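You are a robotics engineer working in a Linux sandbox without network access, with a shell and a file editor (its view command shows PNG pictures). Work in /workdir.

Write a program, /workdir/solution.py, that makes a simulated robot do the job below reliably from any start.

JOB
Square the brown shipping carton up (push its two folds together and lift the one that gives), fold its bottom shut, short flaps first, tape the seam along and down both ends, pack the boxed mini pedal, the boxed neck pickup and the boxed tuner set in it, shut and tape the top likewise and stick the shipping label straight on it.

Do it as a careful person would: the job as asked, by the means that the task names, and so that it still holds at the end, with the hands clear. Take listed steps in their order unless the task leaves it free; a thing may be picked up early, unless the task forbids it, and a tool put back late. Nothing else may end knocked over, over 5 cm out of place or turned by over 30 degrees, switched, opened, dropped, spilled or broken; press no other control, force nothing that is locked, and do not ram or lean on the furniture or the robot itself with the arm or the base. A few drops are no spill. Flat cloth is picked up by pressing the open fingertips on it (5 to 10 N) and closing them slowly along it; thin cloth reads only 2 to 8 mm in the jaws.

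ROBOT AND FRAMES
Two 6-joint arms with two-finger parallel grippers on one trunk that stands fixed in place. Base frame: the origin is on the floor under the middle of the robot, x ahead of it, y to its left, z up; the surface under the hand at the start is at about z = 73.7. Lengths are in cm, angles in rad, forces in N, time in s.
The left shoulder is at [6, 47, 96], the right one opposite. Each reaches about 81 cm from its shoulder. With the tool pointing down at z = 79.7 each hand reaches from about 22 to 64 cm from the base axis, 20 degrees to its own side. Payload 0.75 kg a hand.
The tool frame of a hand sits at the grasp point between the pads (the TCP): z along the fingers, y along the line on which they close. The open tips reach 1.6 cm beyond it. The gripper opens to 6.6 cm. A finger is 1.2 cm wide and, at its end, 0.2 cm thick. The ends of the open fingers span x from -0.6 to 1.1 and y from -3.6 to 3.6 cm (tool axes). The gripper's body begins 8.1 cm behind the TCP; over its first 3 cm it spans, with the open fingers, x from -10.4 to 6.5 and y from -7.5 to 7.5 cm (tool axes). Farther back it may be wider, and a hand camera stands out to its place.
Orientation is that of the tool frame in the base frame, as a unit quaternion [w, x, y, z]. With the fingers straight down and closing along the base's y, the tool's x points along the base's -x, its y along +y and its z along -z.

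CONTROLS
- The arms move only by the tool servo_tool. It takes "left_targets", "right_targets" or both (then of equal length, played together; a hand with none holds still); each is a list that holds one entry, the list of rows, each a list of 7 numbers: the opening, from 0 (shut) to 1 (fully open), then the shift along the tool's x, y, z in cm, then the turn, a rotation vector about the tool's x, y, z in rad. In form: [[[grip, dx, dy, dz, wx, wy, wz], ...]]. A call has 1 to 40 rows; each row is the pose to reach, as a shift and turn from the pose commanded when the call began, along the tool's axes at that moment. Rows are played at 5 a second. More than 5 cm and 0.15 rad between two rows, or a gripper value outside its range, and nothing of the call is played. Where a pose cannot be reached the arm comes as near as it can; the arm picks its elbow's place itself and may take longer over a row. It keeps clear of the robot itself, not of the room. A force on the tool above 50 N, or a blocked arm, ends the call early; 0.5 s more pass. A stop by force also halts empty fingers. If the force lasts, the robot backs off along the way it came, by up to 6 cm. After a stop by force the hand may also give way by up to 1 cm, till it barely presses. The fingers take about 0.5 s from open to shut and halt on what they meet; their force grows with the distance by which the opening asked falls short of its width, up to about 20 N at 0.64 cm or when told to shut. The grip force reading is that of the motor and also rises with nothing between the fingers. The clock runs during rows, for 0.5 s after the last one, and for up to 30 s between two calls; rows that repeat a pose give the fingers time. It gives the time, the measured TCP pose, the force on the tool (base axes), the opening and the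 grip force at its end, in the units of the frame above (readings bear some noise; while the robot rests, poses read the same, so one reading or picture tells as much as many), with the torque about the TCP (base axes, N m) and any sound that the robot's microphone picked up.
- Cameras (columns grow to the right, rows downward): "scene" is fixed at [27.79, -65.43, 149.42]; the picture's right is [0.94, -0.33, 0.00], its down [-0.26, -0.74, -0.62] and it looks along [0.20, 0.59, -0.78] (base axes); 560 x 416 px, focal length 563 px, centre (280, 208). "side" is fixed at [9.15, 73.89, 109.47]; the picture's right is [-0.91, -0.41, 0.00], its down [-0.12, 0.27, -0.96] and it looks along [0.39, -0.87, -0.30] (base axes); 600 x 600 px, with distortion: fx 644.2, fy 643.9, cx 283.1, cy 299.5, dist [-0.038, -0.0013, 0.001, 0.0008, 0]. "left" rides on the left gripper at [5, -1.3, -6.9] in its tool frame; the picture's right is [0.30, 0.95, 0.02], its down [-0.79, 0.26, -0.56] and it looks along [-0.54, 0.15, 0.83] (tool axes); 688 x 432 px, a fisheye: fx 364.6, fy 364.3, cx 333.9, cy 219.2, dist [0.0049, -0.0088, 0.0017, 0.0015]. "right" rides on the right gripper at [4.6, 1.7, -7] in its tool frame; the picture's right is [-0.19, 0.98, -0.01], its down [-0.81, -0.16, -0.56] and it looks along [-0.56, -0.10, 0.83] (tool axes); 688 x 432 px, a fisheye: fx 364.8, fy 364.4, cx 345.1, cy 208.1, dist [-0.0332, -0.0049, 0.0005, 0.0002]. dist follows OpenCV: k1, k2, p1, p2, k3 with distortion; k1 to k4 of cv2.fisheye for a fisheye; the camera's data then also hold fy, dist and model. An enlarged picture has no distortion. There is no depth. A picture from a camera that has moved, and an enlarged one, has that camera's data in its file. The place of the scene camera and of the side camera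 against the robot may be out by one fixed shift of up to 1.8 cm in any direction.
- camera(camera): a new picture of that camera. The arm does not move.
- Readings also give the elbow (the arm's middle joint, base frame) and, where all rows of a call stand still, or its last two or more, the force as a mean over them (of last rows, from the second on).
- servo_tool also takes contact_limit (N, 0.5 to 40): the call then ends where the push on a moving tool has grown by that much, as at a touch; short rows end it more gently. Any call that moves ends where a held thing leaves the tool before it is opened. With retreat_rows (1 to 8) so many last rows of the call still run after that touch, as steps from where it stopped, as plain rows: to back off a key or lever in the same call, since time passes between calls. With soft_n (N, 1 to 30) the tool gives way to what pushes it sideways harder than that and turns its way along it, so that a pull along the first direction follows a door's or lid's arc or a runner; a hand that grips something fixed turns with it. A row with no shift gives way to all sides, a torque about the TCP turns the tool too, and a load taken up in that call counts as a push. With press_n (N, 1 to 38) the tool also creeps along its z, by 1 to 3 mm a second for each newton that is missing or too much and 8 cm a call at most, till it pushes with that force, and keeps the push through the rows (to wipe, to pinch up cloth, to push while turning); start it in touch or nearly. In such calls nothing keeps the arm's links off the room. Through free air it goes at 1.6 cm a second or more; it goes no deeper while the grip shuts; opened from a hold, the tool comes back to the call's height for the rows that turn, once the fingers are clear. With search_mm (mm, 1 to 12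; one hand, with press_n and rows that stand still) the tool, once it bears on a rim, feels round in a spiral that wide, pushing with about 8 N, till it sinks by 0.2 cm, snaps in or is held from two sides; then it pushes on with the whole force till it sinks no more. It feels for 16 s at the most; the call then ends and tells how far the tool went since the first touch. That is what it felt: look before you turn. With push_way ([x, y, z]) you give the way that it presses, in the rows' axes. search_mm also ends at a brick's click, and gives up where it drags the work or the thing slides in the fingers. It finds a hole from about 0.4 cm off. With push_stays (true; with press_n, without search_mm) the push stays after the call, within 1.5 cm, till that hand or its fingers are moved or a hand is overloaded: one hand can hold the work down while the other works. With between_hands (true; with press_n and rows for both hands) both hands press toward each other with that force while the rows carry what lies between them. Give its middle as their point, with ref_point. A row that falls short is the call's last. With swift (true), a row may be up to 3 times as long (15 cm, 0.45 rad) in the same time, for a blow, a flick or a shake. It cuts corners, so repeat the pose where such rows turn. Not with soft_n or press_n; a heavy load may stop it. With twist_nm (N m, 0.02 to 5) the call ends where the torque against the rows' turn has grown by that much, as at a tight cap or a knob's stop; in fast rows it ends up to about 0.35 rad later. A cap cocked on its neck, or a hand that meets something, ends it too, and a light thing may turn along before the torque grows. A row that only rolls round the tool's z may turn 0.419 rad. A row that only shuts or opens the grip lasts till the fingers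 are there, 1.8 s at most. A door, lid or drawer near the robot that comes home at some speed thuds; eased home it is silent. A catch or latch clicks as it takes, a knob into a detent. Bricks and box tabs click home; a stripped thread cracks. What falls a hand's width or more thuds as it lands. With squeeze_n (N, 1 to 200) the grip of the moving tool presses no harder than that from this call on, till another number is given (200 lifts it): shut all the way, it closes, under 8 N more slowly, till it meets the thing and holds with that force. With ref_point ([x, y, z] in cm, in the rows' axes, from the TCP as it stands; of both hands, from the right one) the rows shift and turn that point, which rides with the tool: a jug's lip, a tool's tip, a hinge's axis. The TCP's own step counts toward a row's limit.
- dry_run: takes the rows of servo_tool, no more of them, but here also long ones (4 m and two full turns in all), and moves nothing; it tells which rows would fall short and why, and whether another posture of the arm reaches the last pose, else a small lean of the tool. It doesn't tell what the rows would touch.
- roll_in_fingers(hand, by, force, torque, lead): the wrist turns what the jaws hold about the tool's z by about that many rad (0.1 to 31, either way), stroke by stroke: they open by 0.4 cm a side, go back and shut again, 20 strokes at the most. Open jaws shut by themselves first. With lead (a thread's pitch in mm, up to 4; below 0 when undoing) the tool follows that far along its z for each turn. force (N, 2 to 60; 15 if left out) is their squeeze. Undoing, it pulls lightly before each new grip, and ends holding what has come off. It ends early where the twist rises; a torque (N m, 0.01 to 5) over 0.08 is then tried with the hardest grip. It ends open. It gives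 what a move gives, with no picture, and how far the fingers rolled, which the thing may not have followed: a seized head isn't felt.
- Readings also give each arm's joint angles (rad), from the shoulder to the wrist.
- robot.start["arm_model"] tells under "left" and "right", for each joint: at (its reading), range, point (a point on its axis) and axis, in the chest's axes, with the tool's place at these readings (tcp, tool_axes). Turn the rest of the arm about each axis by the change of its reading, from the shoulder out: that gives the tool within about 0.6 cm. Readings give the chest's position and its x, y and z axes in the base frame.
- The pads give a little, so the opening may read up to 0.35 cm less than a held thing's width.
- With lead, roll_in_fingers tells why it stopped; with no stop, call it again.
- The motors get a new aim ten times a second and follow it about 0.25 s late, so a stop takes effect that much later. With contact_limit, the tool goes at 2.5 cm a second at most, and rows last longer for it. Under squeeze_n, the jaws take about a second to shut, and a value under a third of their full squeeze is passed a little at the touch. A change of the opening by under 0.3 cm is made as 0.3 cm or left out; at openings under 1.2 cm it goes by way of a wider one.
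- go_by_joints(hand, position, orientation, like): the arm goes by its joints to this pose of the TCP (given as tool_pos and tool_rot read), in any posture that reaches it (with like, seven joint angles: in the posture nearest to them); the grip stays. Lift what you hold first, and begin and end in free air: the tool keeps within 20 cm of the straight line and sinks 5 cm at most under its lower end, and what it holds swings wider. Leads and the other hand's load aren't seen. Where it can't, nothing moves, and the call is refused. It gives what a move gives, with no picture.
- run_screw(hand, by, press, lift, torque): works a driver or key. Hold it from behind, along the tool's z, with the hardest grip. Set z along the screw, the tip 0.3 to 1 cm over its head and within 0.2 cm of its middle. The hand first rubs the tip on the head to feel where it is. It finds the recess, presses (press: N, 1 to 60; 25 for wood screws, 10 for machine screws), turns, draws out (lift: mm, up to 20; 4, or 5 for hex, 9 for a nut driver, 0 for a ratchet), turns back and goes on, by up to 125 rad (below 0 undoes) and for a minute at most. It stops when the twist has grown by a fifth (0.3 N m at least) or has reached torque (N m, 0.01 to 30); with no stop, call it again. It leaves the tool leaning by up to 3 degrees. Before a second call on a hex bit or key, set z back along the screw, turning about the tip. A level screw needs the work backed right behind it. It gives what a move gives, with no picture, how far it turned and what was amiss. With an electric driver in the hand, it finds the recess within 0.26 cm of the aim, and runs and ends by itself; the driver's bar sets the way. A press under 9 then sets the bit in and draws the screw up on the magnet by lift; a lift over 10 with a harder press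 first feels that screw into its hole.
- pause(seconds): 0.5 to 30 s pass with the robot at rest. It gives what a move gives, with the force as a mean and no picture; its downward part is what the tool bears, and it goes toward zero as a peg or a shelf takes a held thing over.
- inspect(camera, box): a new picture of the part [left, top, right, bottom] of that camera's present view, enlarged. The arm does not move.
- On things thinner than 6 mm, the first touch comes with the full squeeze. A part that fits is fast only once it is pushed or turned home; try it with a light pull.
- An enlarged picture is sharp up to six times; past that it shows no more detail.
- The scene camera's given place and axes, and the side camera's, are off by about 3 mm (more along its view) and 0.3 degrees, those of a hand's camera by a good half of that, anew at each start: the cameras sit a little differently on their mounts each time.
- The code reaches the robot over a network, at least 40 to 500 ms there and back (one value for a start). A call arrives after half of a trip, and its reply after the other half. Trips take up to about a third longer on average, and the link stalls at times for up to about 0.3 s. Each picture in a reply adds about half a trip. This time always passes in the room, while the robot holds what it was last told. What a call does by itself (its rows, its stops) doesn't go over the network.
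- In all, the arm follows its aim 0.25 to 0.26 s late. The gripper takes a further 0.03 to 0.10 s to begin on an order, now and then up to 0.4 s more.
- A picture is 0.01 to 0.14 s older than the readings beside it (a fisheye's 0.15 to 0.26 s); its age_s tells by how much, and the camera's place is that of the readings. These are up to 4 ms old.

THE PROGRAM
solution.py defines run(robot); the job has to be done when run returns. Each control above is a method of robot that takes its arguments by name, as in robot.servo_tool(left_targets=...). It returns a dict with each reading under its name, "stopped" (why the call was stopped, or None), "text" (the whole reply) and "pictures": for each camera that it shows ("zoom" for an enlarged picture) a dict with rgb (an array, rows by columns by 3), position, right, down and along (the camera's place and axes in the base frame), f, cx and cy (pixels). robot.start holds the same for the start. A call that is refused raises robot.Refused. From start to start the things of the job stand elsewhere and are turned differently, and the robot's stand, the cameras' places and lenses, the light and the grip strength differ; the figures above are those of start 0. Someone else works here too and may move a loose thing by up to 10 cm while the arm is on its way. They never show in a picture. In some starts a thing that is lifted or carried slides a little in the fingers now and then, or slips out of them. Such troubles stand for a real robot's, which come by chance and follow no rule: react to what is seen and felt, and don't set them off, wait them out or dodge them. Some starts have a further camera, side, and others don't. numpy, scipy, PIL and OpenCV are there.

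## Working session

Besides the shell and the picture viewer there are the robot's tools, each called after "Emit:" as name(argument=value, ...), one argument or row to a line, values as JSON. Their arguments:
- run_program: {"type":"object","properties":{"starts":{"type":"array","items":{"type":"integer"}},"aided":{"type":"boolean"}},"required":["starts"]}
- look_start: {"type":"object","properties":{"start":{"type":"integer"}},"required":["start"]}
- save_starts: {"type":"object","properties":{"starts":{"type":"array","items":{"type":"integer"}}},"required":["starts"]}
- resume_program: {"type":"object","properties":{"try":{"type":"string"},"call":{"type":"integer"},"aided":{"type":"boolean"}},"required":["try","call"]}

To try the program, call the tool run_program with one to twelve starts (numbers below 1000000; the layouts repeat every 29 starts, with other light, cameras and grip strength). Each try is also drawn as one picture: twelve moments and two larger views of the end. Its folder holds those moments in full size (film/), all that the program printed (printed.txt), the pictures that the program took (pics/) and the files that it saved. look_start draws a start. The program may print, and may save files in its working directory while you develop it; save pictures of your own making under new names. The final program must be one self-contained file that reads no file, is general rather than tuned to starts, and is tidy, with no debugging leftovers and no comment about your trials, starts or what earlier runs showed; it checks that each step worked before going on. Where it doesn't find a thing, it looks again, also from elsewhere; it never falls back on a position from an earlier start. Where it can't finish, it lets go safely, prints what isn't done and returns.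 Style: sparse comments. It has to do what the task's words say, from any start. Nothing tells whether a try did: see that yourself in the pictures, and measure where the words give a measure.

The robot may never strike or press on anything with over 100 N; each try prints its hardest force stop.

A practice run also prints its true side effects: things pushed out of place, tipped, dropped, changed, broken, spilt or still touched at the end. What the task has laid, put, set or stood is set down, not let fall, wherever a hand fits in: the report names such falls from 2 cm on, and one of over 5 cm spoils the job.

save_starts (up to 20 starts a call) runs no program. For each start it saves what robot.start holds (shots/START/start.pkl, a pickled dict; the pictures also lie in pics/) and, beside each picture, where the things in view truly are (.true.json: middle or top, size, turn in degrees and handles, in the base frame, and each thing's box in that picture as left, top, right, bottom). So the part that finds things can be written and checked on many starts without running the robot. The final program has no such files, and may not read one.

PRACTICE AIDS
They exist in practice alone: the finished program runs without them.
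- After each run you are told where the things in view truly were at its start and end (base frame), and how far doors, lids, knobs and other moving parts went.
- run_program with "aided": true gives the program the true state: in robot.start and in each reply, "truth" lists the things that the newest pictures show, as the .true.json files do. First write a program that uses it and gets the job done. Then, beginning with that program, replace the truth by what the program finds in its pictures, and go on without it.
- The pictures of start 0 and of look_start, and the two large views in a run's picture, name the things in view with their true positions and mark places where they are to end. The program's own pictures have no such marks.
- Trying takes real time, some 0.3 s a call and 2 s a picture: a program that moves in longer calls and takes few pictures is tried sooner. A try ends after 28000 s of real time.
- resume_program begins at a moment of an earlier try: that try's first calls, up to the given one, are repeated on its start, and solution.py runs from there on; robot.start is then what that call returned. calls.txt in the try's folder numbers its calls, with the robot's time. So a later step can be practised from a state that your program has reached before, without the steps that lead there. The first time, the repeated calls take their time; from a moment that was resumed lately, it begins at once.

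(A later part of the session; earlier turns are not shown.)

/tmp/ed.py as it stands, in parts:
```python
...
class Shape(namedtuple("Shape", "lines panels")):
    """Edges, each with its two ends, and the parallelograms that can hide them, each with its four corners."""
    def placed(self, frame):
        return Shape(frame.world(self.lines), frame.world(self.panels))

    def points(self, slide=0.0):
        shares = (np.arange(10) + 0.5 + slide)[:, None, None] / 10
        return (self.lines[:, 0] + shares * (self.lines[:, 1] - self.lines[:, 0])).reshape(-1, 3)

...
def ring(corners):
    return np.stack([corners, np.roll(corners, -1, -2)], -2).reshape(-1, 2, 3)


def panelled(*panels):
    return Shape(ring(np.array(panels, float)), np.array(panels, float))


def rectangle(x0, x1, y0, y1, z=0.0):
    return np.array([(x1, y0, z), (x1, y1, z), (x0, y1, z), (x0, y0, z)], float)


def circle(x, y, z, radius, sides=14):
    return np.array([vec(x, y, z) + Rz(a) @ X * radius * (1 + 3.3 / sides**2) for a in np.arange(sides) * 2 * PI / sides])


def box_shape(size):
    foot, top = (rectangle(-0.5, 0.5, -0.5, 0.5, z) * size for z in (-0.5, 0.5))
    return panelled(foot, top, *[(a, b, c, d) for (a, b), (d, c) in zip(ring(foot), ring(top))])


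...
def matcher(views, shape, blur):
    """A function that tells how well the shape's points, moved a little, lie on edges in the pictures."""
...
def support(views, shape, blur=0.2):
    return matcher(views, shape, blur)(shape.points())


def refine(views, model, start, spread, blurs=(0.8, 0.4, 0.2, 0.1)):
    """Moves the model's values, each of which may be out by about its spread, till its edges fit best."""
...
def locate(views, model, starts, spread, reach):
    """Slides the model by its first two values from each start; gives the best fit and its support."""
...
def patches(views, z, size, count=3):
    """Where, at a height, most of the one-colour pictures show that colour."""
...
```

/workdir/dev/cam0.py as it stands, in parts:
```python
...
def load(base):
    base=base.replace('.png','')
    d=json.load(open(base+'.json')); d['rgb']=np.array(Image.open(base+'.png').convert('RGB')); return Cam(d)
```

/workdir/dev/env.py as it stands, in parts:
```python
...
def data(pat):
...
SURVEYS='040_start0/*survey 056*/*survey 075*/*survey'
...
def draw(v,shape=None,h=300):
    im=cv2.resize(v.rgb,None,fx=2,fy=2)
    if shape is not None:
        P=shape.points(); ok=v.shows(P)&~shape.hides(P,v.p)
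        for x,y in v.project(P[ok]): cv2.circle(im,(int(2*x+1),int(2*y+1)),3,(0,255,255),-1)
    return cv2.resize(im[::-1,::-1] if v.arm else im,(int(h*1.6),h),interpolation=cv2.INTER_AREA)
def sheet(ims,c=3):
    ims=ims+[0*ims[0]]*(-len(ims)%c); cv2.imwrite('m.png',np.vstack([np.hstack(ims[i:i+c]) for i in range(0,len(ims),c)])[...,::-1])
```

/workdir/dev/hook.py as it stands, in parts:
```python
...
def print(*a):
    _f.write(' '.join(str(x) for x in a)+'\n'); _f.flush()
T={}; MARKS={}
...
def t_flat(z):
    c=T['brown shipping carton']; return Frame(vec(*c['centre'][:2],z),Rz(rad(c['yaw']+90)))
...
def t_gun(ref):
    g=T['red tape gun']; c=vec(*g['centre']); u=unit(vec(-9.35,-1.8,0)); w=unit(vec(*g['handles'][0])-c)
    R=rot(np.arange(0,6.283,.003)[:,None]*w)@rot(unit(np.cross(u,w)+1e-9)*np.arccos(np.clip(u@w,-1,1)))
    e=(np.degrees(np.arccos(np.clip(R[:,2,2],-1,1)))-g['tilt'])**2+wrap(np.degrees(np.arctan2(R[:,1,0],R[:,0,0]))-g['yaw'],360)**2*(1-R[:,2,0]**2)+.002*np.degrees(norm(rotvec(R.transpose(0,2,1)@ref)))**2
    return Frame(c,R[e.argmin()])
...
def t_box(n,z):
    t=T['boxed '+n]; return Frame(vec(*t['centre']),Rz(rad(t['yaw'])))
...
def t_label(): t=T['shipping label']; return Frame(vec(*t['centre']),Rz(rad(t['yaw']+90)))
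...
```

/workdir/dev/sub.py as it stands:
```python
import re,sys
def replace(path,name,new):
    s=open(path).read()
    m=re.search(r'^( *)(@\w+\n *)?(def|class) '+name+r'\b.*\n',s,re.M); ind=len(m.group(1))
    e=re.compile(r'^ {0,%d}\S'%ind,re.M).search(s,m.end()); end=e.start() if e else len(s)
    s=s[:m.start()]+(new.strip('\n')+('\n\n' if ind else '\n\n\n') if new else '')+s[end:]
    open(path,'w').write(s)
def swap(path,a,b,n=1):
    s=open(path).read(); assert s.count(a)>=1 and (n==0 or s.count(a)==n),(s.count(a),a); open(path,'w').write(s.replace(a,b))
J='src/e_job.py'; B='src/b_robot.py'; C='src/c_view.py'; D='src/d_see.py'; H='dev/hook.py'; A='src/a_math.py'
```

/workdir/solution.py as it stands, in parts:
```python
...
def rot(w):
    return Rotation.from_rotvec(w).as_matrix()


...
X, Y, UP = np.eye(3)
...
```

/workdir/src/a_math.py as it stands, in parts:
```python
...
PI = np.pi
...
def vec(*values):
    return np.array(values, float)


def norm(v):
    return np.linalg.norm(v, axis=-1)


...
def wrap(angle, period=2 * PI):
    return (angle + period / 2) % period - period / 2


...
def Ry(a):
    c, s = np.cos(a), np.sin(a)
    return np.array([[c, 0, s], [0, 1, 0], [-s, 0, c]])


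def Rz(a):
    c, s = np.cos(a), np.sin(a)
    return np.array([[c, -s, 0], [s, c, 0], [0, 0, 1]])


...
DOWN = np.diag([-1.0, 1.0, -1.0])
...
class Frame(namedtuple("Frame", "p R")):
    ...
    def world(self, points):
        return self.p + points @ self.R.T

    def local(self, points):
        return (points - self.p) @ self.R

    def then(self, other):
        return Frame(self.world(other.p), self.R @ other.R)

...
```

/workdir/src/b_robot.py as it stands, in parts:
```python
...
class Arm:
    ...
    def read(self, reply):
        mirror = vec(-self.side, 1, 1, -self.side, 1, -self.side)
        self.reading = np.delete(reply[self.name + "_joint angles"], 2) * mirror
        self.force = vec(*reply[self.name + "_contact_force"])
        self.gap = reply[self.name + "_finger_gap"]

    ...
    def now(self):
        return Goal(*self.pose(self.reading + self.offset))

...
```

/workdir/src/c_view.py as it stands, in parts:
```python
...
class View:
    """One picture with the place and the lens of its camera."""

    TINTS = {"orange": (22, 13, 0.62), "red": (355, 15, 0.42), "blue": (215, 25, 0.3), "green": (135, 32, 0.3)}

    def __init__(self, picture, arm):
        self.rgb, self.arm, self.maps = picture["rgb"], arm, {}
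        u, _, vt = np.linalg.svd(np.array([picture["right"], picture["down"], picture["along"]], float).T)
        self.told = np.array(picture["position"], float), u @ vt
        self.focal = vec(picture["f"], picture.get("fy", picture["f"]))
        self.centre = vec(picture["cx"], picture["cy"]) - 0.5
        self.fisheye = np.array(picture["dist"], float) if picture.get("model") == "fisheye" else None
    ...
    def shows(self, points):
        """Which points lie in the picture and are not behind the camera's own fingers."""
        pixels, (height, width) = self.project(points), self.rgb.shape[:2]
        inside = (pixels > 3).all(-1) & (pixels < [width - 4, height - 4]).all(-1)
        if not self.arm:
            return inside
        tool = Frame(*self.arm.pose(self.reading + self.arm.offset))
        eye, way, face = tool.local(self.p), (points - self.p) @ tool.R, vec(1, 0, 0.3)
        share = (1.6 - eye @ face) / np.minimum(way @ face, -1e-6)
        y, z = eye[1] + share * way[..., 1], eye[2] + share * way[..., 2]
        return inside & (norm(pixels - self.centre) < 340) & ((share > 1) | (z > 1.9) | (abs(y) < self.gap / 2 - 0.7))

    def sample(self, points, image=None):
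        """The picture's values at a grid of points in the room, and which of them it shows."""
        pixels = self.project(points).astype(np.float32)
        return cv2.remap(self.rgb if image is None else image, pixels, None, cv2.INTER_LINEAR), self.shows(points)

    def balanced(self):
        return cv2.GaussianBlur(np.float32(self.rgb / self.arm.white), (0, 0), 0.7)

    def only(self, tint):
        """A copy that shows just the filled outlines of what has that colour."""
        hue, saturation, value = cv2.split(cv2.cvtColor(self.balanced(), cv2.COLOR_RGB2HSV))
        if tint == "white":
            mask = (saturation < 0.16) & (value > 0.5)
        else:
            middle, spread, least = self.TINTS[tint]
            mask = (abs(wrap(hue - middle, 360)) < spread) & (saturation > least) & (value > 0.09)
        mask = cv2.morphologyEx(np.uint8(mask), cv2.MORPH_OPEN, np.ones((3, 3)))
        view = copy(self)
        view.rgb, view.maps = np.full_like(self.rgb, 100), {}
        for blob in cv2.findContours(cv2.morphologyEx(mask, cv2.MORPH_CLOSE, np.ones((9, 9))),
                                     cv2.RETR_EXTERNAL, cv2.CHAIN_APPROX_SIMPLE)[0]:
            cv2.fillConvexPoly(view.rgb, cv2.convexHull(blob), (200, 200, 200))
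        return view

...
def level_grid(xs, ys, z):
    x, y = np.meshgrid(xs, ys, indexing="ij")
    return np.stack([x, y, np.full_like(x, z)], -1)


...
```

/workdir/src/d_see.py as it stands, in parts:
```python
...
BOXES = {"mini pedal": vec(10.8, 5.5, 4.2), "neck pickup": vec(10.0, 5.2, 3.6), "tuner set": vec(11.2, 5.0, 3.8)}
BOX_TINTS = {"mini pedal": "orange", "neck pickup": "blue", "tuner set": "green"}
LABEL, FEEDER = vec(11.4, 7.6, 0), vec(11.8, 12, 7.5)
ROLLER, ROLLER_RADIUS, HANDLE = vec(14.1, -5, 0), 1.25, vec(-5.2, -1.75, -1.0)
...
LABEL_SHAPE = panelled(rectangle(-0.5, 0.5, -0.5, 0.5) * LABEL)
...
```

View /workdir/m.png

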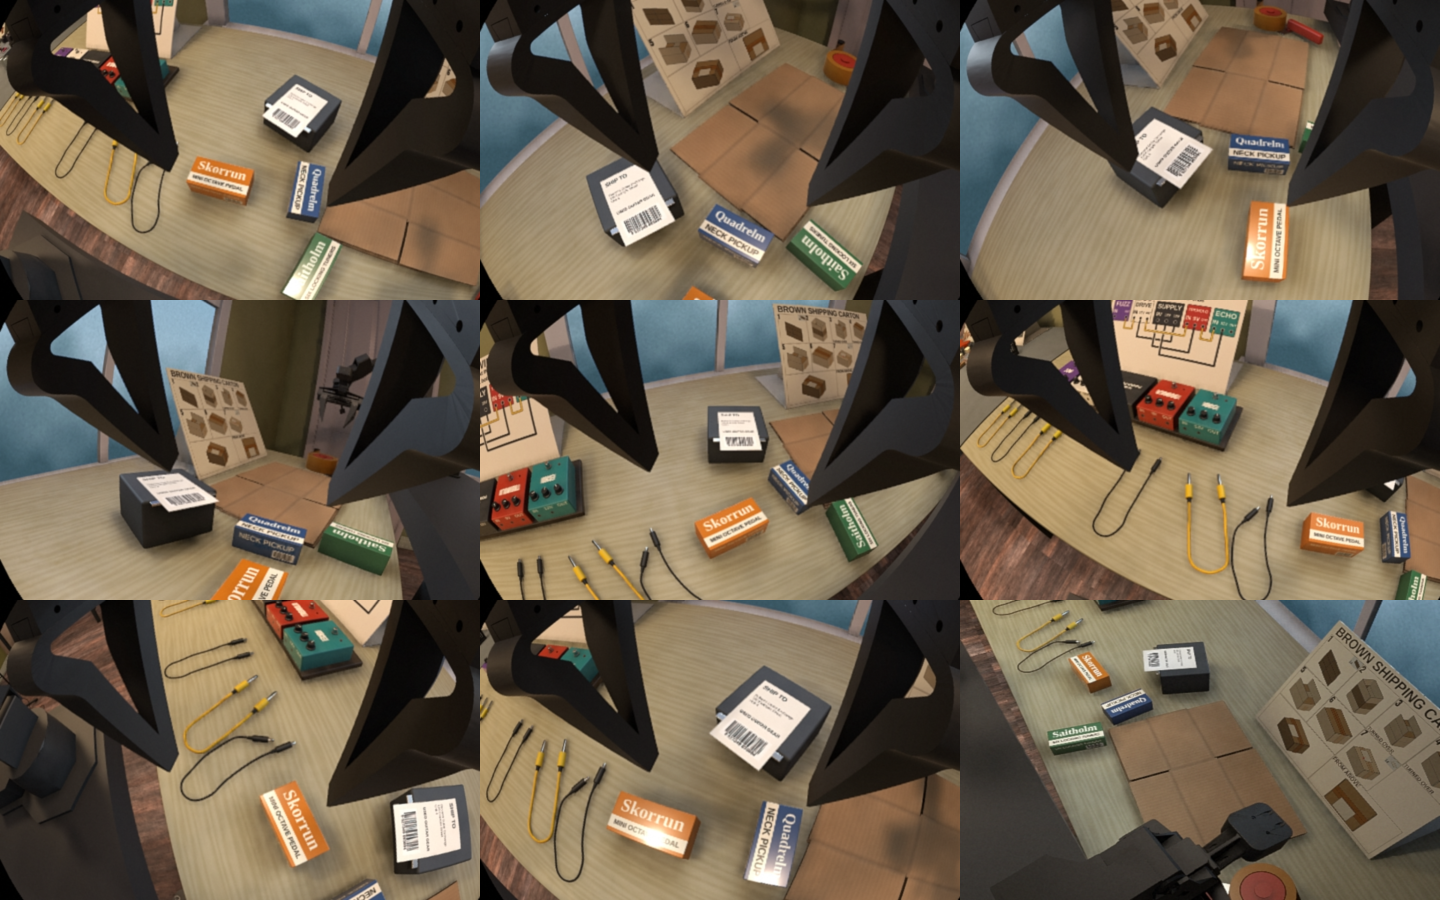

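```bash
cd /workdir && cat > /tmp/v.py <<'E'
exec(open('dev/env.py').read())
for n,d in data(SURVEYS):
    V=[v for v in d['views'] if v.arm and v.arm.name=='left']; o=[]
    for k,s in list(BOXES.items())+[('label',LABEL),('bench',0),('card',0),('roll',0),('handle',0)]:
        W=V
        if k=='bench': P=level_grid(np.arange(35,70,1.),np.arange(25,45,1.),d['table'])
        elif k=='card': P=t_flat(d['table']).world(level_grid(np.arange(-12,12,1.),np.arange(-25,10,1.),.7))
        elif k=='roll': W=[v for v in d['views'] if v.arm and v.arm.name=='right']; P=t_gun(np.eye(3)).world(circle(3.6,.85,2.4,4.6,40))[None]
        elif k=='handle': W=[v for v in d['views'] if v.arm and v.arm.name=='right']; P=t_gun(np.eye(3)).world(level_grid(np.arange(-14,-4,.5),np.arange(-2.2,-1.2,.3),-.5))
        else: P=(t_box(k,0) if s[2] else t_label()).world(level_grid(np.linspace(-.4,.4,15)*s[0],np.linspace(-.4,.4,9)*s[1],0))
        H=np.concatenate([a[b] for a,b in [v.sample(P,cv2.cvtColor(v.balanced(),cv2.COLOR_RGB2HSV)) for v in W]])
        if k in BOXES: H=H[H[:,1]>np.median(H[:,1])*.8]
        m=np.median(H,0); o.append('%s %3d %.2f %.2f'%(k[:4],*m))
    print(n[:6],V[0].arm.white.round(),*o,flush=True)
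E
python3 /tmp/v.py
```

```text
040s0  [220. 228. 219.] mini  26 0.58 0.74 neck 215 0.35 0.45 tune 120 0.28 0.41 labe 199 0.02 0.84 benc  26 0.24 0.59 card  33 0.35 0.46 roll  29 0.65 0.49 hand 268 0.65 0.53
056s14 [233. 203. 187.] mini  26 0.50 0.85 neck 221 0.35 0.54 tune 136 0.24 0.55 labe  35 0.02 0.87 benc  48 0.25 0.55 card  32 0.45 0.58 roll  29 0.73 0.54 hand   4 0.73 0.56
056s16 [254. 255. 252.] mini  26 0.68 0.83 neck 212 0.32 0.56 tune 113 0.37 0.38 labe  46 0.04 0.93 benc  24 0.19 0.66 card  32 0.39 0.64 roll  31 0.73 0.58 hand   8 0.72 0.65
056s17 [196. 200. 177.] mini  20 0.68 0.79 neck  35 0.37 0.15 tune 122 0.25 0.49 labe  53 0.02 0.90 benc  21 0.19 0.85 card  31 0.41 0.58 roll  26 0.67 0.53 hand 355 0.61 0.53
056s2  [255. 255. 254.] mini  22 0.64 0.98 neck 216 0.36 0.51 tune  99 0.22 0.64 labe  41 0.03 0.97 benc  28 0.31 0.68 card  34 0.46 0.62 roll  30 0.71 0.58 hand  11 0.86 0.52
056s7  [202. 188. 166.] mini  26 0.73 0.77 neck 217 0.33 0.48 tune 113 0.21 0.42 labe  34 0.03 0.82 benc  50 0.39 0.63 card  30 0.43 0.48 roll  31 0.75 0.61 hand   7 0.85 0.52
075s1  [216. 216. 227.] mini  23 0.62 0.86 neck 221 0.37 0.56 tune 122 0.25 0.46 labe 223 0.02 0.90 benc  51 0.25 0.67 card  34 0.39 0.57 roll  28 0.72 0.49 hand   2 0.72 0.46
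075s10 [255. 251. 239.] mini  26 0.59 0.88 neck 219 0.19 0.52 tune 110 0.34 0.31 labe  17 0.06 0.95 benc  37 0.27 0.66 card  26 0.44 0.56 roll  30 0.80 0.56 hand   5 0.68 0.55
075s3  [221. 217. 198.] mini  18 0.64 0.70 neck 218 0.28 0.52 tune 113 0.15 0.58 labe 225 0.02 0.83 benc  25 0.23 0.54 card  28 0.37 0.50 roll  28 0.70 0.67 hand   3 0.69 0.49
075s4  [198. 178. 179.] mini  25 0.72 0.78 neck 221 0.44 0.47 tune 135 0.26 0.50 labe 231 0.04 0.86 benc  28 0.19 0.82 card  27 0.33 0.56 roll  29 0.79 0.57 hand   4 0.80 0.54
075s5  [192. 185. 180.] mini  28 0.59 0.80 neck 221 0.31 0.53 tune 128 0.25 0.38 labe 228 0.02 0.84 benc  48 0.18 0.65 card  31 0.40 0.53 roll  28 0.73 0.65 hand   5 0.73 0.53
075s6  [244. 235. 207.] mini  23 0.63 0.74 neck 222 0.36 0.53 tune 113 0.31 0.49 labe  49 0.03 0.82 benc  29 0.27 0.63 card  32 0.43 0.53 roll  29 0.80 0.46 hand   7 0.83 0.45
075s8  [254. 255. 247.] mini  26 0.73 0.73 neck 215 0.46 0.49 tune 116 0.29 0.48 labe  76 0.05 0.81 benc  47 0.28 0.55 card  38 0.40 0.51 roll  30 0.69 0.55 hand   6 0.73 0.58
075s9  [202. 199. 196.] mini  20 0.61 0.74 neck 216 0.36 0.56 tune 125 0.27 0.47 labe 220 0.02 0.87 benc  43 0.27 0.59 card  27 0.40 0.57 roll  29 0.73 0.51 hand   4 0.72 0.43
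```

```bash
cd /workdir && python3 - <<'E'
exec(open('dev/sub.py').read())
swap(C,'''{"orange": (22, 13, 0.62), "red": (355, 15, 0.42), "blue": (215, 25, 0.3), "green": (135, 32, 0.3)}''','''{"orange": (23, 12, 0.55), "red": (0, 16, 0.5), "blue": (218, 25, 0.2), "green": (122, 36, 0.14)}''')
E
cat > /tmp/q.py <<'E'
exec(open('dev/env.py').read())
for n,d in data(SURVEYS):
    z=d['table']; V=[v for v in d['views'] if v.arm and v.arm.name=='left']; o=[]; t0=time.time()
    for k,s in list(BOXES.items())+[('label',LABEL)]:
        sh=box_shape(s) if s[2] else LABEL_SHAPE; h=s[2]/2 or 7.6; tr=t_box(k,0) if s[2] else t_label()
        M=[v.only(BOX_TINTS.get(k,'white')) for v in V]
        model=lambda p:sh.placed(Frame(vec(p[0],p[1],p[3]+h),Rz(p[2])))
        R=[]; C=patches(M,74+h,4)
        for c in C:
            p,sc=locate(M+V,model,[vec(*c[:2],a,74) for a in np.arange(0,PI,.2)],(1,1,.2,1),3.2); p=refine(V,model,p,vec(1,1,.2,1),(.2,.1)); R.append((support(V,model(p)),sc,p))
        R.sort(key=lambda r:-r[0]*r[1]); p=R[0][2]
        o.append('%4.1f %5.2f %5.2f %4.1f %5.2f (%.2f %.2f/%.2f)|'%(norm((C[0]-tr.p)[:2]),*(p[:2]-tr.p[:2]),np.degrees(wrap(p[2]-tr.yaw,PI)),p[3]-z,R[0][1],R[0][0],R[1][0] if R[1:] else 0))
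    print(n[:6],*o,round(time.time()-t0),flush=True)
E
python3 /tmp/q.py
```

```text
040s0   2.9  0.23 -0.37 -0.2 -0.36 (0.39 0.51/0.11)|  0.9  0.29 -0.33  0.0 -0.31 (0.39 0.49/0.20)|  2.3  0.30 -0.26  0.3 -0.31 (0.36 0.45/0.45)|  1.8  0.12 -0.20 -0.0 -0.17 (0.38 0.49/0.12)| 11
056s14 65.6 -0.20  0.10  0.1 -0.13 (0.37 0.46/0.06)|  1.2 -0.19  0.06  0.3 -0.17 (0.37 0.45/0.17)|  1.5 -0.25  0.05 -0.7 -0.17 (0.34 0.45/0.45)|  0.6 -0.27  0.11 -0.2  0.10 (0.37 0.52/0.17)| 10
056s16 54.4  0.29  0.15  0.1 -0.33 (0.39 0.46/0.09)|  1.7  0.41  0.19 -0.6 -0.24 (0.37 0.50/0.18)|  2.0  0.40  0.12 -0.1 -0.21 (0.34 0.51/0.51)|  1.5  0.17  0.19  0.2 -0.11 (0.28 0.43/0.27)| 11
056s17  1.2 -0.01  0.17 -0.0  0.01 (0.37 0.41/0.09)| 41.9  0.10  0.16  1.9  0.26 (0.22 0.27/0.19)|  1.8  0.02  0.18  0.3  0.10 (0.37 0.43/0.43)| 39.6 -23.59 -14.56 51.4  0.63 (0.07 0.15/0.10)| 11
056s2   0.5 -0.20 -0.01 -1.0 -0.01 (0.30 0.35/0.10)|  1.6 -0.20 -0.05  0.1 -0.00 (0.25 0.46/0.46)|  1.4 -0.18 -0.07 -0.2 -0.01 (0.33 0.47/0.20)|  2.1 -0.36 -0.02 -0.2  0.17 (0.20 0.35/0.35)| 10
056s7   0.9 -0.04 -0.14  0.3 -0.15 (0.38 0.49/0.14)|  1.4 -0.03 -0.15  0.1 -0.10 (0.42 0.57/0.14)|  1.3 -0.02 -0.13  0.5 -0.19 (0.36 0.47/0.21)|  1.8 -0.01 -0.16 -0.6 -0.02 (0.38 0.44/0.32)| 10
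075s1   1.5  0.05  0.44  0.4  0.09 (0.39 0.53/0.10)|  1.4  0.09  0.42  0.3  0.13 (0.33 0.49/0.07)|  1.2  0.08  0.35  0.2  0.03 (0.26 0.33/0.33)| 59.6 -0.16  0.48  0.2  0.24 (0.29 0.38/0.09)| 13
075s10 57.2  0.17 -0.32 -0.6  0.01 (0.41 0.44/0.12)|  3.0  0.18 -0.34  0.5 -0.05 (0.32 0.42/0.42)|  2.0  0.15 -0.34  0.4 -0.03 (0.33 0.48/0.48)|  0.4  0.15 -0.26  0.4  0.07 (0.35 0.50/0.24)| 12
075s3   0.8 -0.03  0.17 -0.2  0.02 (0.35 0.51/0.19)|  2.0 -0.04  0.17  0.2  0.01 (0.34 0.45/0.10)|  2.7 -0.03  0.19 -0.2  0.01 (0.32 0.41/0.41)|  1.8 -0.18  0.22 -0.0  0.14 (0.29 0.40/0.23)| 13
075s4   2.8  0.09  0.28 -0.3  0.11 (0.36 0.46/0.07)|  1.4  0.09  0.27 -0.5 -0.02 (0.27 0.46/0.17)|  3.0 -0.00  0.34 -1.1  0.01 (0.30 0.36/0.36)|  2.8  0.03  0.25 -0.2  0.06 (0.26 0.40/0.10)| 13
075s5   2.9  0.05  0.09 -0.0 -0.04 (0.28 0.41/0.41)|  1.2  0.04 -0.04  0.4 -0.21 (0.37 0.49/0.13)|  0.9  0.05 -0.05 -0.3 -0.16 (0.30 0.38/0.18)| 40.4  4.77 44.13  0.3 -0.30 (0.09 0.17/0.08)| 12
075s6   2.7  0.04 -0.30  0.2 -0.22 (0.34 0.40/0.09)|  1.1  0.10 -0.24 -0.3 -0.32 (0.33 0.43/0.43)|  0.9  0.10 -0.30  0.1 -0.31 (0.37 0.50/0.50)|  2.7 -0.13 -0.19 -0.1 -0.23 (0.28 0.40/0.11)| 11
075s8   1.2  0.16  0.17  0.2 -0.19 (0.37 0.46/0.09)|  0.8  0.15  0.19  0.2 -0.29 (0.35 0.52/0.22)|  1.2  0.15  0.12 -0.2 -0.22 (0.39 0.49/0.49)|  1.6  0.04  0.03 -0.0 -0.03 (0.26 0.34/0.34)| 11
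075s9  71.6  0.06 -0.12 -0.8  0.07 (0.33 0.40/0.16)|  0.9  0.18 -0.09 -0.1 -0.04 (0.36 0.51/0.12)|  0.9  0.09 -0.05 -0.2 -0.03 (0.34 0.46/0.46)|  1.5 -0.27 -0.03 -0.2  0.35 (0.36 0.41/0.26)| 11
```

```bash
cd /workdir && cat > /tmp/v.py <<'E'
exec(open('dev/env.py').read())
I=[]
for n,d in data('056_start17/*survey 075_start5/*survey'):
    V=[v for v in d['views'] if v.arm and v.arm.name=='left']
    print(T['boxed neck pickup'],t_label())
    I+=[draw(V[i],box_shape(BOXES['neck pickup']).placed(t_box('neck pickup',0)),230) for i in(0,1,2,4,6,7)]+[draw(V[i].only('white'),None,230) for i in(0,7)]
sheet(I,4)
E
python3 /tmp/v.py
```

```text
{'name': 'boxed neck pickup', 'centre': [26.6, 3.3, 75.9], 'size': [10.0, 5.2, 3.6], 'yaw': 68.0, 'tilt': 0, 'foot_top_z': [74.1, 77.7]} Frame(p=array([57.5, 13.7, 81.6]), R=array([[ 0.79, -0.62,  0.  ],
       [ 0.62,  0.79,  0.  ],
       [ 0.  ,  0.  ,  1.  ]]))
{'name': 'boxed neck pickup', 'centre': [36.8, 19.0, 75.3], 'size': [10.0, 5.2, 3.6], 'yaw': -87.0, 'tilt': 0, 'foot_top_z': [73.5, 77.1]} Frame(p=array([58.5, 21.7, 81. ]), R=array([[ 0.99, -0.1 ,  0.  ],
       [ 0.1 ,  0.99,  0.  ],
       [ 0.  ,  0.  ,  1.  ]]))
```

View /workdir/m.png

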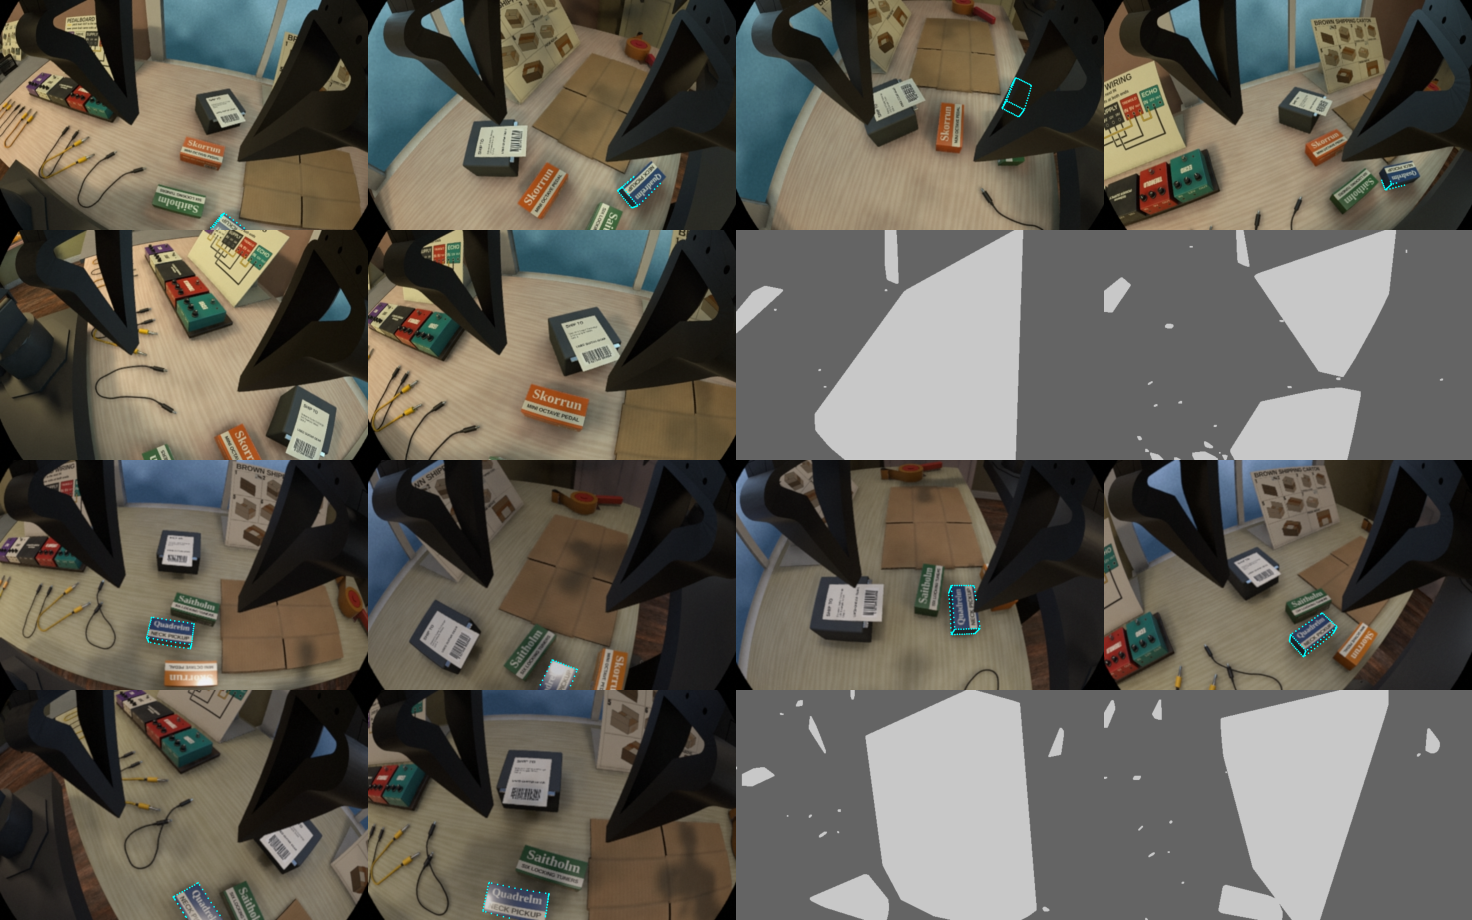

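```bash
cd /workdir && cat dev/truths.py; python3 - <<'E'
import json,glob,numpy as np
for s in range(20):
    T={}
    for f in glob.glob(f'shots/{s}/pics/*.true.json')+glob.glob(f'shots/{s}/*.true.json'):
        d=json.load(open(f)); d=d if isinstance(d,list) else d.get('things',d)
        for t in d: T[t['name']]=t
    g=lambda n:(T[n]['centre'][:2],T[n]['yaw']) if n in T else None
    print(s,g('brown shipping carton'),g('shipping label'),g('red tape gun'))
print(list(T))
print([T[k] for k in T if 'feed' in k or 'disp' in k or 'print' in k or 'gun' in k])
E
```

```text
def truths(n):
    t={}
    for f in glob.glob('shots/%d/pics/*.true.json'%n):
        d=json.load(open(f)); d=d if isinstance(d,list) else d.get('things',d)
        for e in d: t[e['name']]=e
    return t
0 ([40.6, -9.1], -88.0) ([54.8, 27.2], -87.0) None
1 None ([65.6, 14.4], -94.0) None
2 ([42.6, -10.9], -100.0) ([61.8, 20.1], -74.0) None
3 ([32.7, -7.9], -90.0) ([59.7, 22.0], -62.0) None
4 ([40.8, -17.7], -92.0) ([59.3, 8.2], -78.0) None
5 ([44.2, -4.5], -84.0) ([58.5, 21.7], -84.0) None
6 ([43.5, -14.8], -95.0) ([62.4, 8.2], -95.0) None
7 ([42.2, 1.3], -84.0) ([56.7, 27.4], -84.0) None
8 ([47.6, -3.3], -81.0) ([61.6, 31.5], -68.0) None
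9 ([43.3, -12.0], -93.0) ([61.5, 11.6], -93.0) None
10 ([46.4, -7.3], -100.0) ([55.7, 15.3], -115.0) None
11 ([41.4, -8.7], -92.0) ([59.2, 15.2], -92.0) None
12 ([48.5, -3.3], -96.0) ([68.0, 16.0], -67.0) None
13 None ([67.2, 19.6], -118.0) None
14 ([44.8, -11.0], -71.0) ([51.9, 20.9], -85.0) None
15 None ([64.9, 21.4], -107.0) None
16 ([48.5, -3.5], -94.0) ([67.7, 13.5], -100.0) None
17 ([45.4, -8.5], -87.0) ([57.5, 13.7], -52.0) None
18 ([42.1, -1.2], -104.0) ([67.7, 20.9], -128.0) None
19 ([45.7, -3.4], -83.0) ([59.7, 23.0], -83.0) None
['brown shipping carton', 'boxed mini pedal', 'brown shipping carton inside', 'boxed neck pickup', 'boxed tuner set', 'shipping label', 'power plug', 'power lead', 'brown shipping carton back bottom flap', 'brown shipping carton front bottom flap', 'label feeder', 'brown shipping carton left bottom flap', 'patch plug', 'brown shipping carton right bottom flap', 'brown shipping carton back wall']
[{'name': 'label feeder', 'centre': [62.3, 23.3, 77.4], 'size': [12.0, 11.8, 7.5], 'yaw': -83.0, 'tilt': 0, 'foot_top_z': [73.7, 81.2], 'box': [189, 182, 302, 302]}]
```

```bash
cd /workdir && python3 - <<'E'
exec(open('dev/sub.py').read())
swap(C,'''vec(1, 0, 0.3)
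        share = (1.6 - eye @ face)''','''vec(1, 0, -0.37)
        share = (-1.2 - eye @ face)''')
swap(C,'''        if tint == "white":
            mask = (saturation < 0.16) & (value > 0.5)
        else:
            middle, spread, least = self.TINTS[tint]
            mask = (abs(wrap(hue - middle, 360)) < spread) & (saturation > least) & (value > 0.09)
''','''        middle, spread, least = self.TINTS[tint]
        mask = (abs(wrap(hue - middle, 360)) < spread) & (saturation > least) & (value > 0.09)
''')
E
cat > /tmp/v.py <<'E'
exec(open('dev/env.py').read())
I=[]
def rect(v,g,z):
    P=g.world(level_grid(np.arange(-17,19,.045),np.arange(9,-9,-.045),z).transpose(1,0,2)); im=v.sample(P)[0].copy()
    for x in range(-16,19,2):
        for y in range(-8,9,2): cv2.circle(im,(int((x+17)/.045),int((9-y)/.045)),2 if x%10==0 or y==0 else 1,(0,255,255),-1)
    return im
for n,d in data('075_start9/*gun 075_start10/*gun'):
    I+=[rect(d['views'][0],t_gun(np.eye(3)),0 if '9' in n else -2.8)]
for n,d in data('075_start9/*held 075_start10/*held'):
    r=d['arms'][1].now; g=t_gun(r.R@DOWN@Ry(.3)); print([g.local(v.p) for v in d['views']])
    I+=[rect(d['views'][k],g,2.4*np.sign(g.local(d['views'][1].p)[2])) for k in (1,2)]
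sheet(I,2)
E
python3 /tmp/v.py
```

```text
[array([-14.55,  -0.67,   3.05]), array([ -3.59, -16.97, -26.83]), array([ -6.43, -31.17,  -8.44]), array([-51.92, -25.08,  50.95])]
[array([-13.82,  -0.87,   2.46]), array([  0.56, -14.41, -27.98]), array([ -3.29, -30.06, -11.03]), array([-35.39, -10.25,  65.76])]
```

View /workdir/m.png

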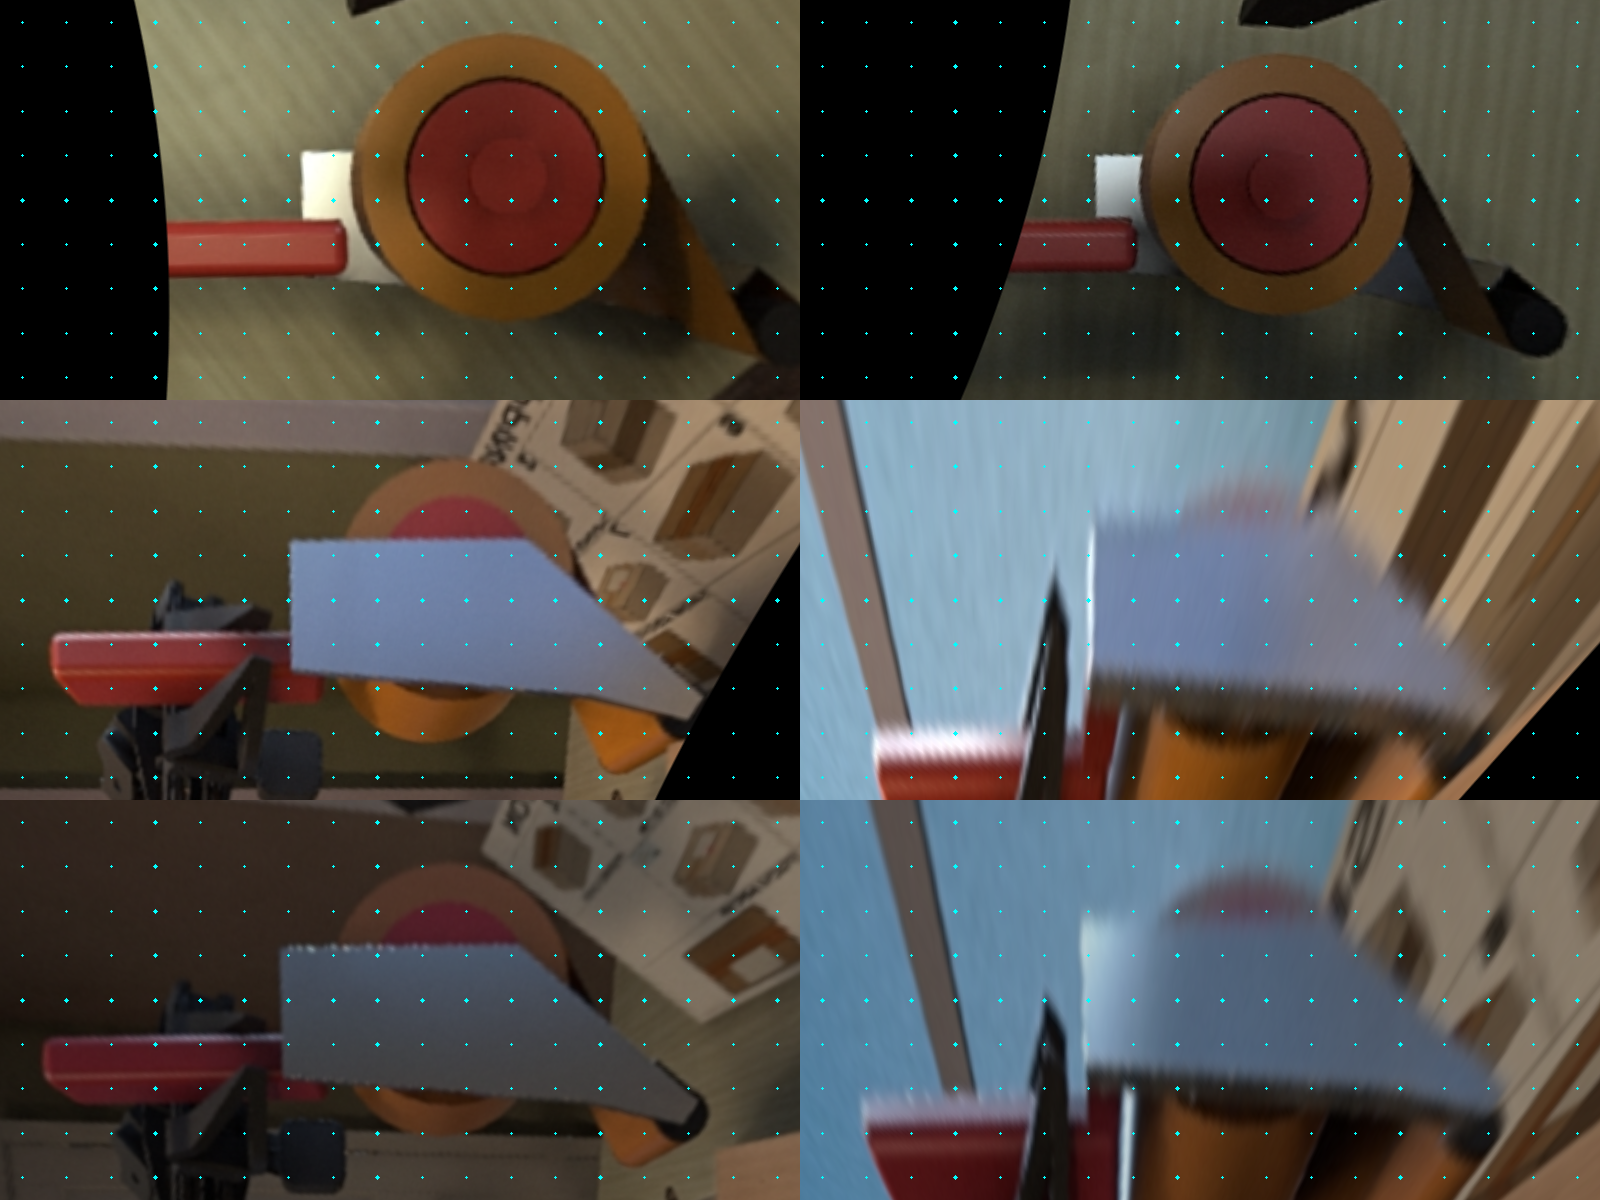

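```bash
cd /workdir && cat > /tmp/v.py <<'E'
exec(open('dev/env.py').read())
def prism(c,h):
    t=c+h*UP; return np.array([(a,b,cc,d) for (a,b),(d,cc) in zip(ring(c),ring(t))])
def gun(p):
    plate=np.c_[p[:10].reshape(5,2),np.full(5,-2.95)]
    cx,cy,r,rh,zt,hx0,hx1,hy0,hy1,hz0,hz1,t0,t1,t2,t3,rx,ry,rz=p[10:]
    hb=rectangle(hx0,hx1,hy0,hy1,hz0); handle=panelled(hb,hb+(hz1-hz0)*UP,*prism(hb,hz1-hz0))
    strip=np.array([(t0,t1,-2.4),(t2,t3,-2.4),(t2,t3,2.4),(t0,t1,2.4)])
    L=[ring(plate),handle.lines[:8],handle.lines[9::4],ring(strip)[::2],ring(circle(rx,ry,rz,1.25,6))]+[ring(circle(cx,cy,z,a)) for z in(-zt,zt) for a in(r,rh)]
    pl=[(plate[0],plate[1],plate[2],plate[0]+plate[2]-plate[1]),(plate[2],plate[3],plate[4],plate[4]+plate[2]-plate[3]),rectangle(-2,9,-4,0,-2.95)]
    P=[handle.panels,[strip],pl,prism(circle(cx,cy,-zt,r-.3),2*zt),[circle(cx,cy,z,r-.4,12)[k::3] for k in range(3) for z in(-zt,zt)]]
    return Shape(np.concatenate(L),np.concatenate(P))
p=vec(-4,-3.3,-4,2.2,6.4,2.2,14.3,-4.6,13.6,-5.6, 3.6,.85,5.4,3.85,2.4,-15.2,-2.8,-2.8,-.7,-2.8,1.2,8.3,3.4,13,-5.6,14.1,-5,2.5)
R=[]
for n,d in data('075*/*gun 075*/*held'):
    g=t_gun(np.eye(3) if d['kind']=='gun' else d['arms'][1].now.R@DOWN@Ry(.3)); V=[v for v in d['views'] if v.arm and (d['kind']=='gun' or v.arm.name=='left')]
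    R.append([n,g,V,np.zeros(6)])
for n,d in data('075_start1/*survey 075_start3/*survey 075_start9/*survey'):
    g=t_gun(np.eye(3)); V=[v for v in d['views'] if v.arm and v.arm.name=='right' and v.shows(g.world(HANDLE)) and v.shows(g.p)]
    R.append([n,g,V[-3:],np.zeros(6)])
F=lambda g,e:g.then(Frame(e[:3],rot(e[3:])))
sp=vec(1,1,1,.06,.06,.06)
for it in range(3):
    sh=gun(p)
    for r in R: r[3]=refine(r[2],lambda e:sh.placed(F(r[1],e)),r[3],sp,(.4,.2,.1))
    mean=np.median([r[3] for r in R],0); print('mean',mean*vec(1,1,1,57,57,57))
    if it==2: break
    for blur in(.2,.1):
        S=[matcher(r[2],gun(p).placed(F(r[1],r[3])),blur) for r in R]; Fs=[F(r[1],r[3]) for r in R]
        def f(u):
            P=gun(p+u*blur).points(); return .002*blur**2*u@u-sum(s(f.world(P)) for s,f in zip(S,Fs))
        p=p+blur*minimize(f,0*p,method='L-BFGS-B',options=dict(eps=.05,maxiter=20)).x
    print(p)
for r in R: print(r[0],r[3]*vec(1,1,1,57,57,57),round(support(r[2],sh.placed(F(r[1],r[3]))),2),r[1].local(F(r[1],r[3]).world(ROLLER))-ROLLER)
sheet([draw(v,sh.placed(F(r[1],r[3])),330) for r in R[:2]+R[-1:] for v in r[2]])
E
python3 /tmp/v.py
```

```text
mean [ 0.15  0.01 -0.05 -0.67  0.02  1.01]
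[ -3.99  -3.37  -3.95   2.39   6.54   2.31  14.21  -4.58  13.56  -5.41   3.61   0.86   5.43   3.7    2.38 -15.23  -2.4   -2.8   -0.94  -1.81   1.29   8.32   3.47  12.88  -5.53  14.01  -5.19   2.6 ]
mean [ 0.12  0.04 -0.05 -0.32 -0.08  0.79]
[ -4.01  -3.41  -3.95   2.36   6.6    2.32  14.17  -4.49  13.58  -5.35   3.6    0.86   5.42   3.7    2.39 -15.26  -2.39  -2.78  -0.95  -1.81   1.34   8.32   3.46  12.84  -5.48  14.05  -5.2    2.57]
mean [ 0.13  0.04 -0.05 -0.33 -0.12  0.81]
075s1 146_gun [ 0.06  0.46 -0.1   1.24 -0.68  1.23] 0.49 [ 0.16  0.76 -0.04]
075s1 161_held [ 0.09  0.22 -0.06 -2.55  0.21  1.08] 0.42 [0.18 0.49 0.1 ]
075s10 165_gun [ 0.54  0.04 -0.05 -0.85 -0.94 -0.4 ] 0.5 [ 0.5  -0.05  0.26]
075s10 180_held [-0.02  0.37  0.43 -2.09  0.24  1.03] 0.46 [0.07 0.62 0.55]
075s3 154_gun [ 0.21  0.02  0.04 -1.53 -0.19  0.74] 0.5 [0.27 0.21 0.22]
075s3 169_held [-0.05 -0.1  -0.11  4.51  0.33  0.44] 0.42 [-0.01  0.02 -0.58]
075s4 177_gun [-0.1   0.18 -0.09  0.65 -0.78  0.41] 0.51 [-0.06  0.28  0.04]
075s4 192_held [ 0.08  0.01 -0.07 -2.49  0.26  0.81] 0.44 [0.15 0.22 0.08]
075s5 164_gun [ 0.19  0.14  0.01 -0.48 -0.46  0.98] 0.56 [0.27 0.38 0.17]
075s5 179_held [ 0.04  0.   -0.14 -0.44 -0.23  1.3 ] 0.42 [ 0.15  0.32 -0.05]
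075s8 159_gun [ 0.25  0.19 -0.09  0.61 -0.69  0.79] 0.51 [0.31 0.38 0.02]
075s8 174_held [ 0.17 -0.16  0.08  1.26  0.24  0.91] 0.46 [ 0.25  0.07 -0.09]
075s9 152_gun [ 0.32 -0.16 -0.17  1.18 -0.59  1.05] 0.51 [ 0.41  0.1  -0.12]
075s9 167_held [-0.36 -0.05  0.25 -1.21  0.05  1.49] 0.44 [-0.24  0.32  0.34]
075s1 027_survey [ 0.16  0.42 -0.   -0.33  0.11  0.59] 0.4 [ 0.21  0.57 -0.  ]
075s3 027_survey [ 0.13  0.04  0.1  -0.2  -0.12  0.67] 0.5 [0.19 0.21 0.15]
075s9 027_survey [ 0.35 -0.18 -0.01 -0.    0.05  0.41] 0.45 [ 0.38 -0.07 -0.02]
```

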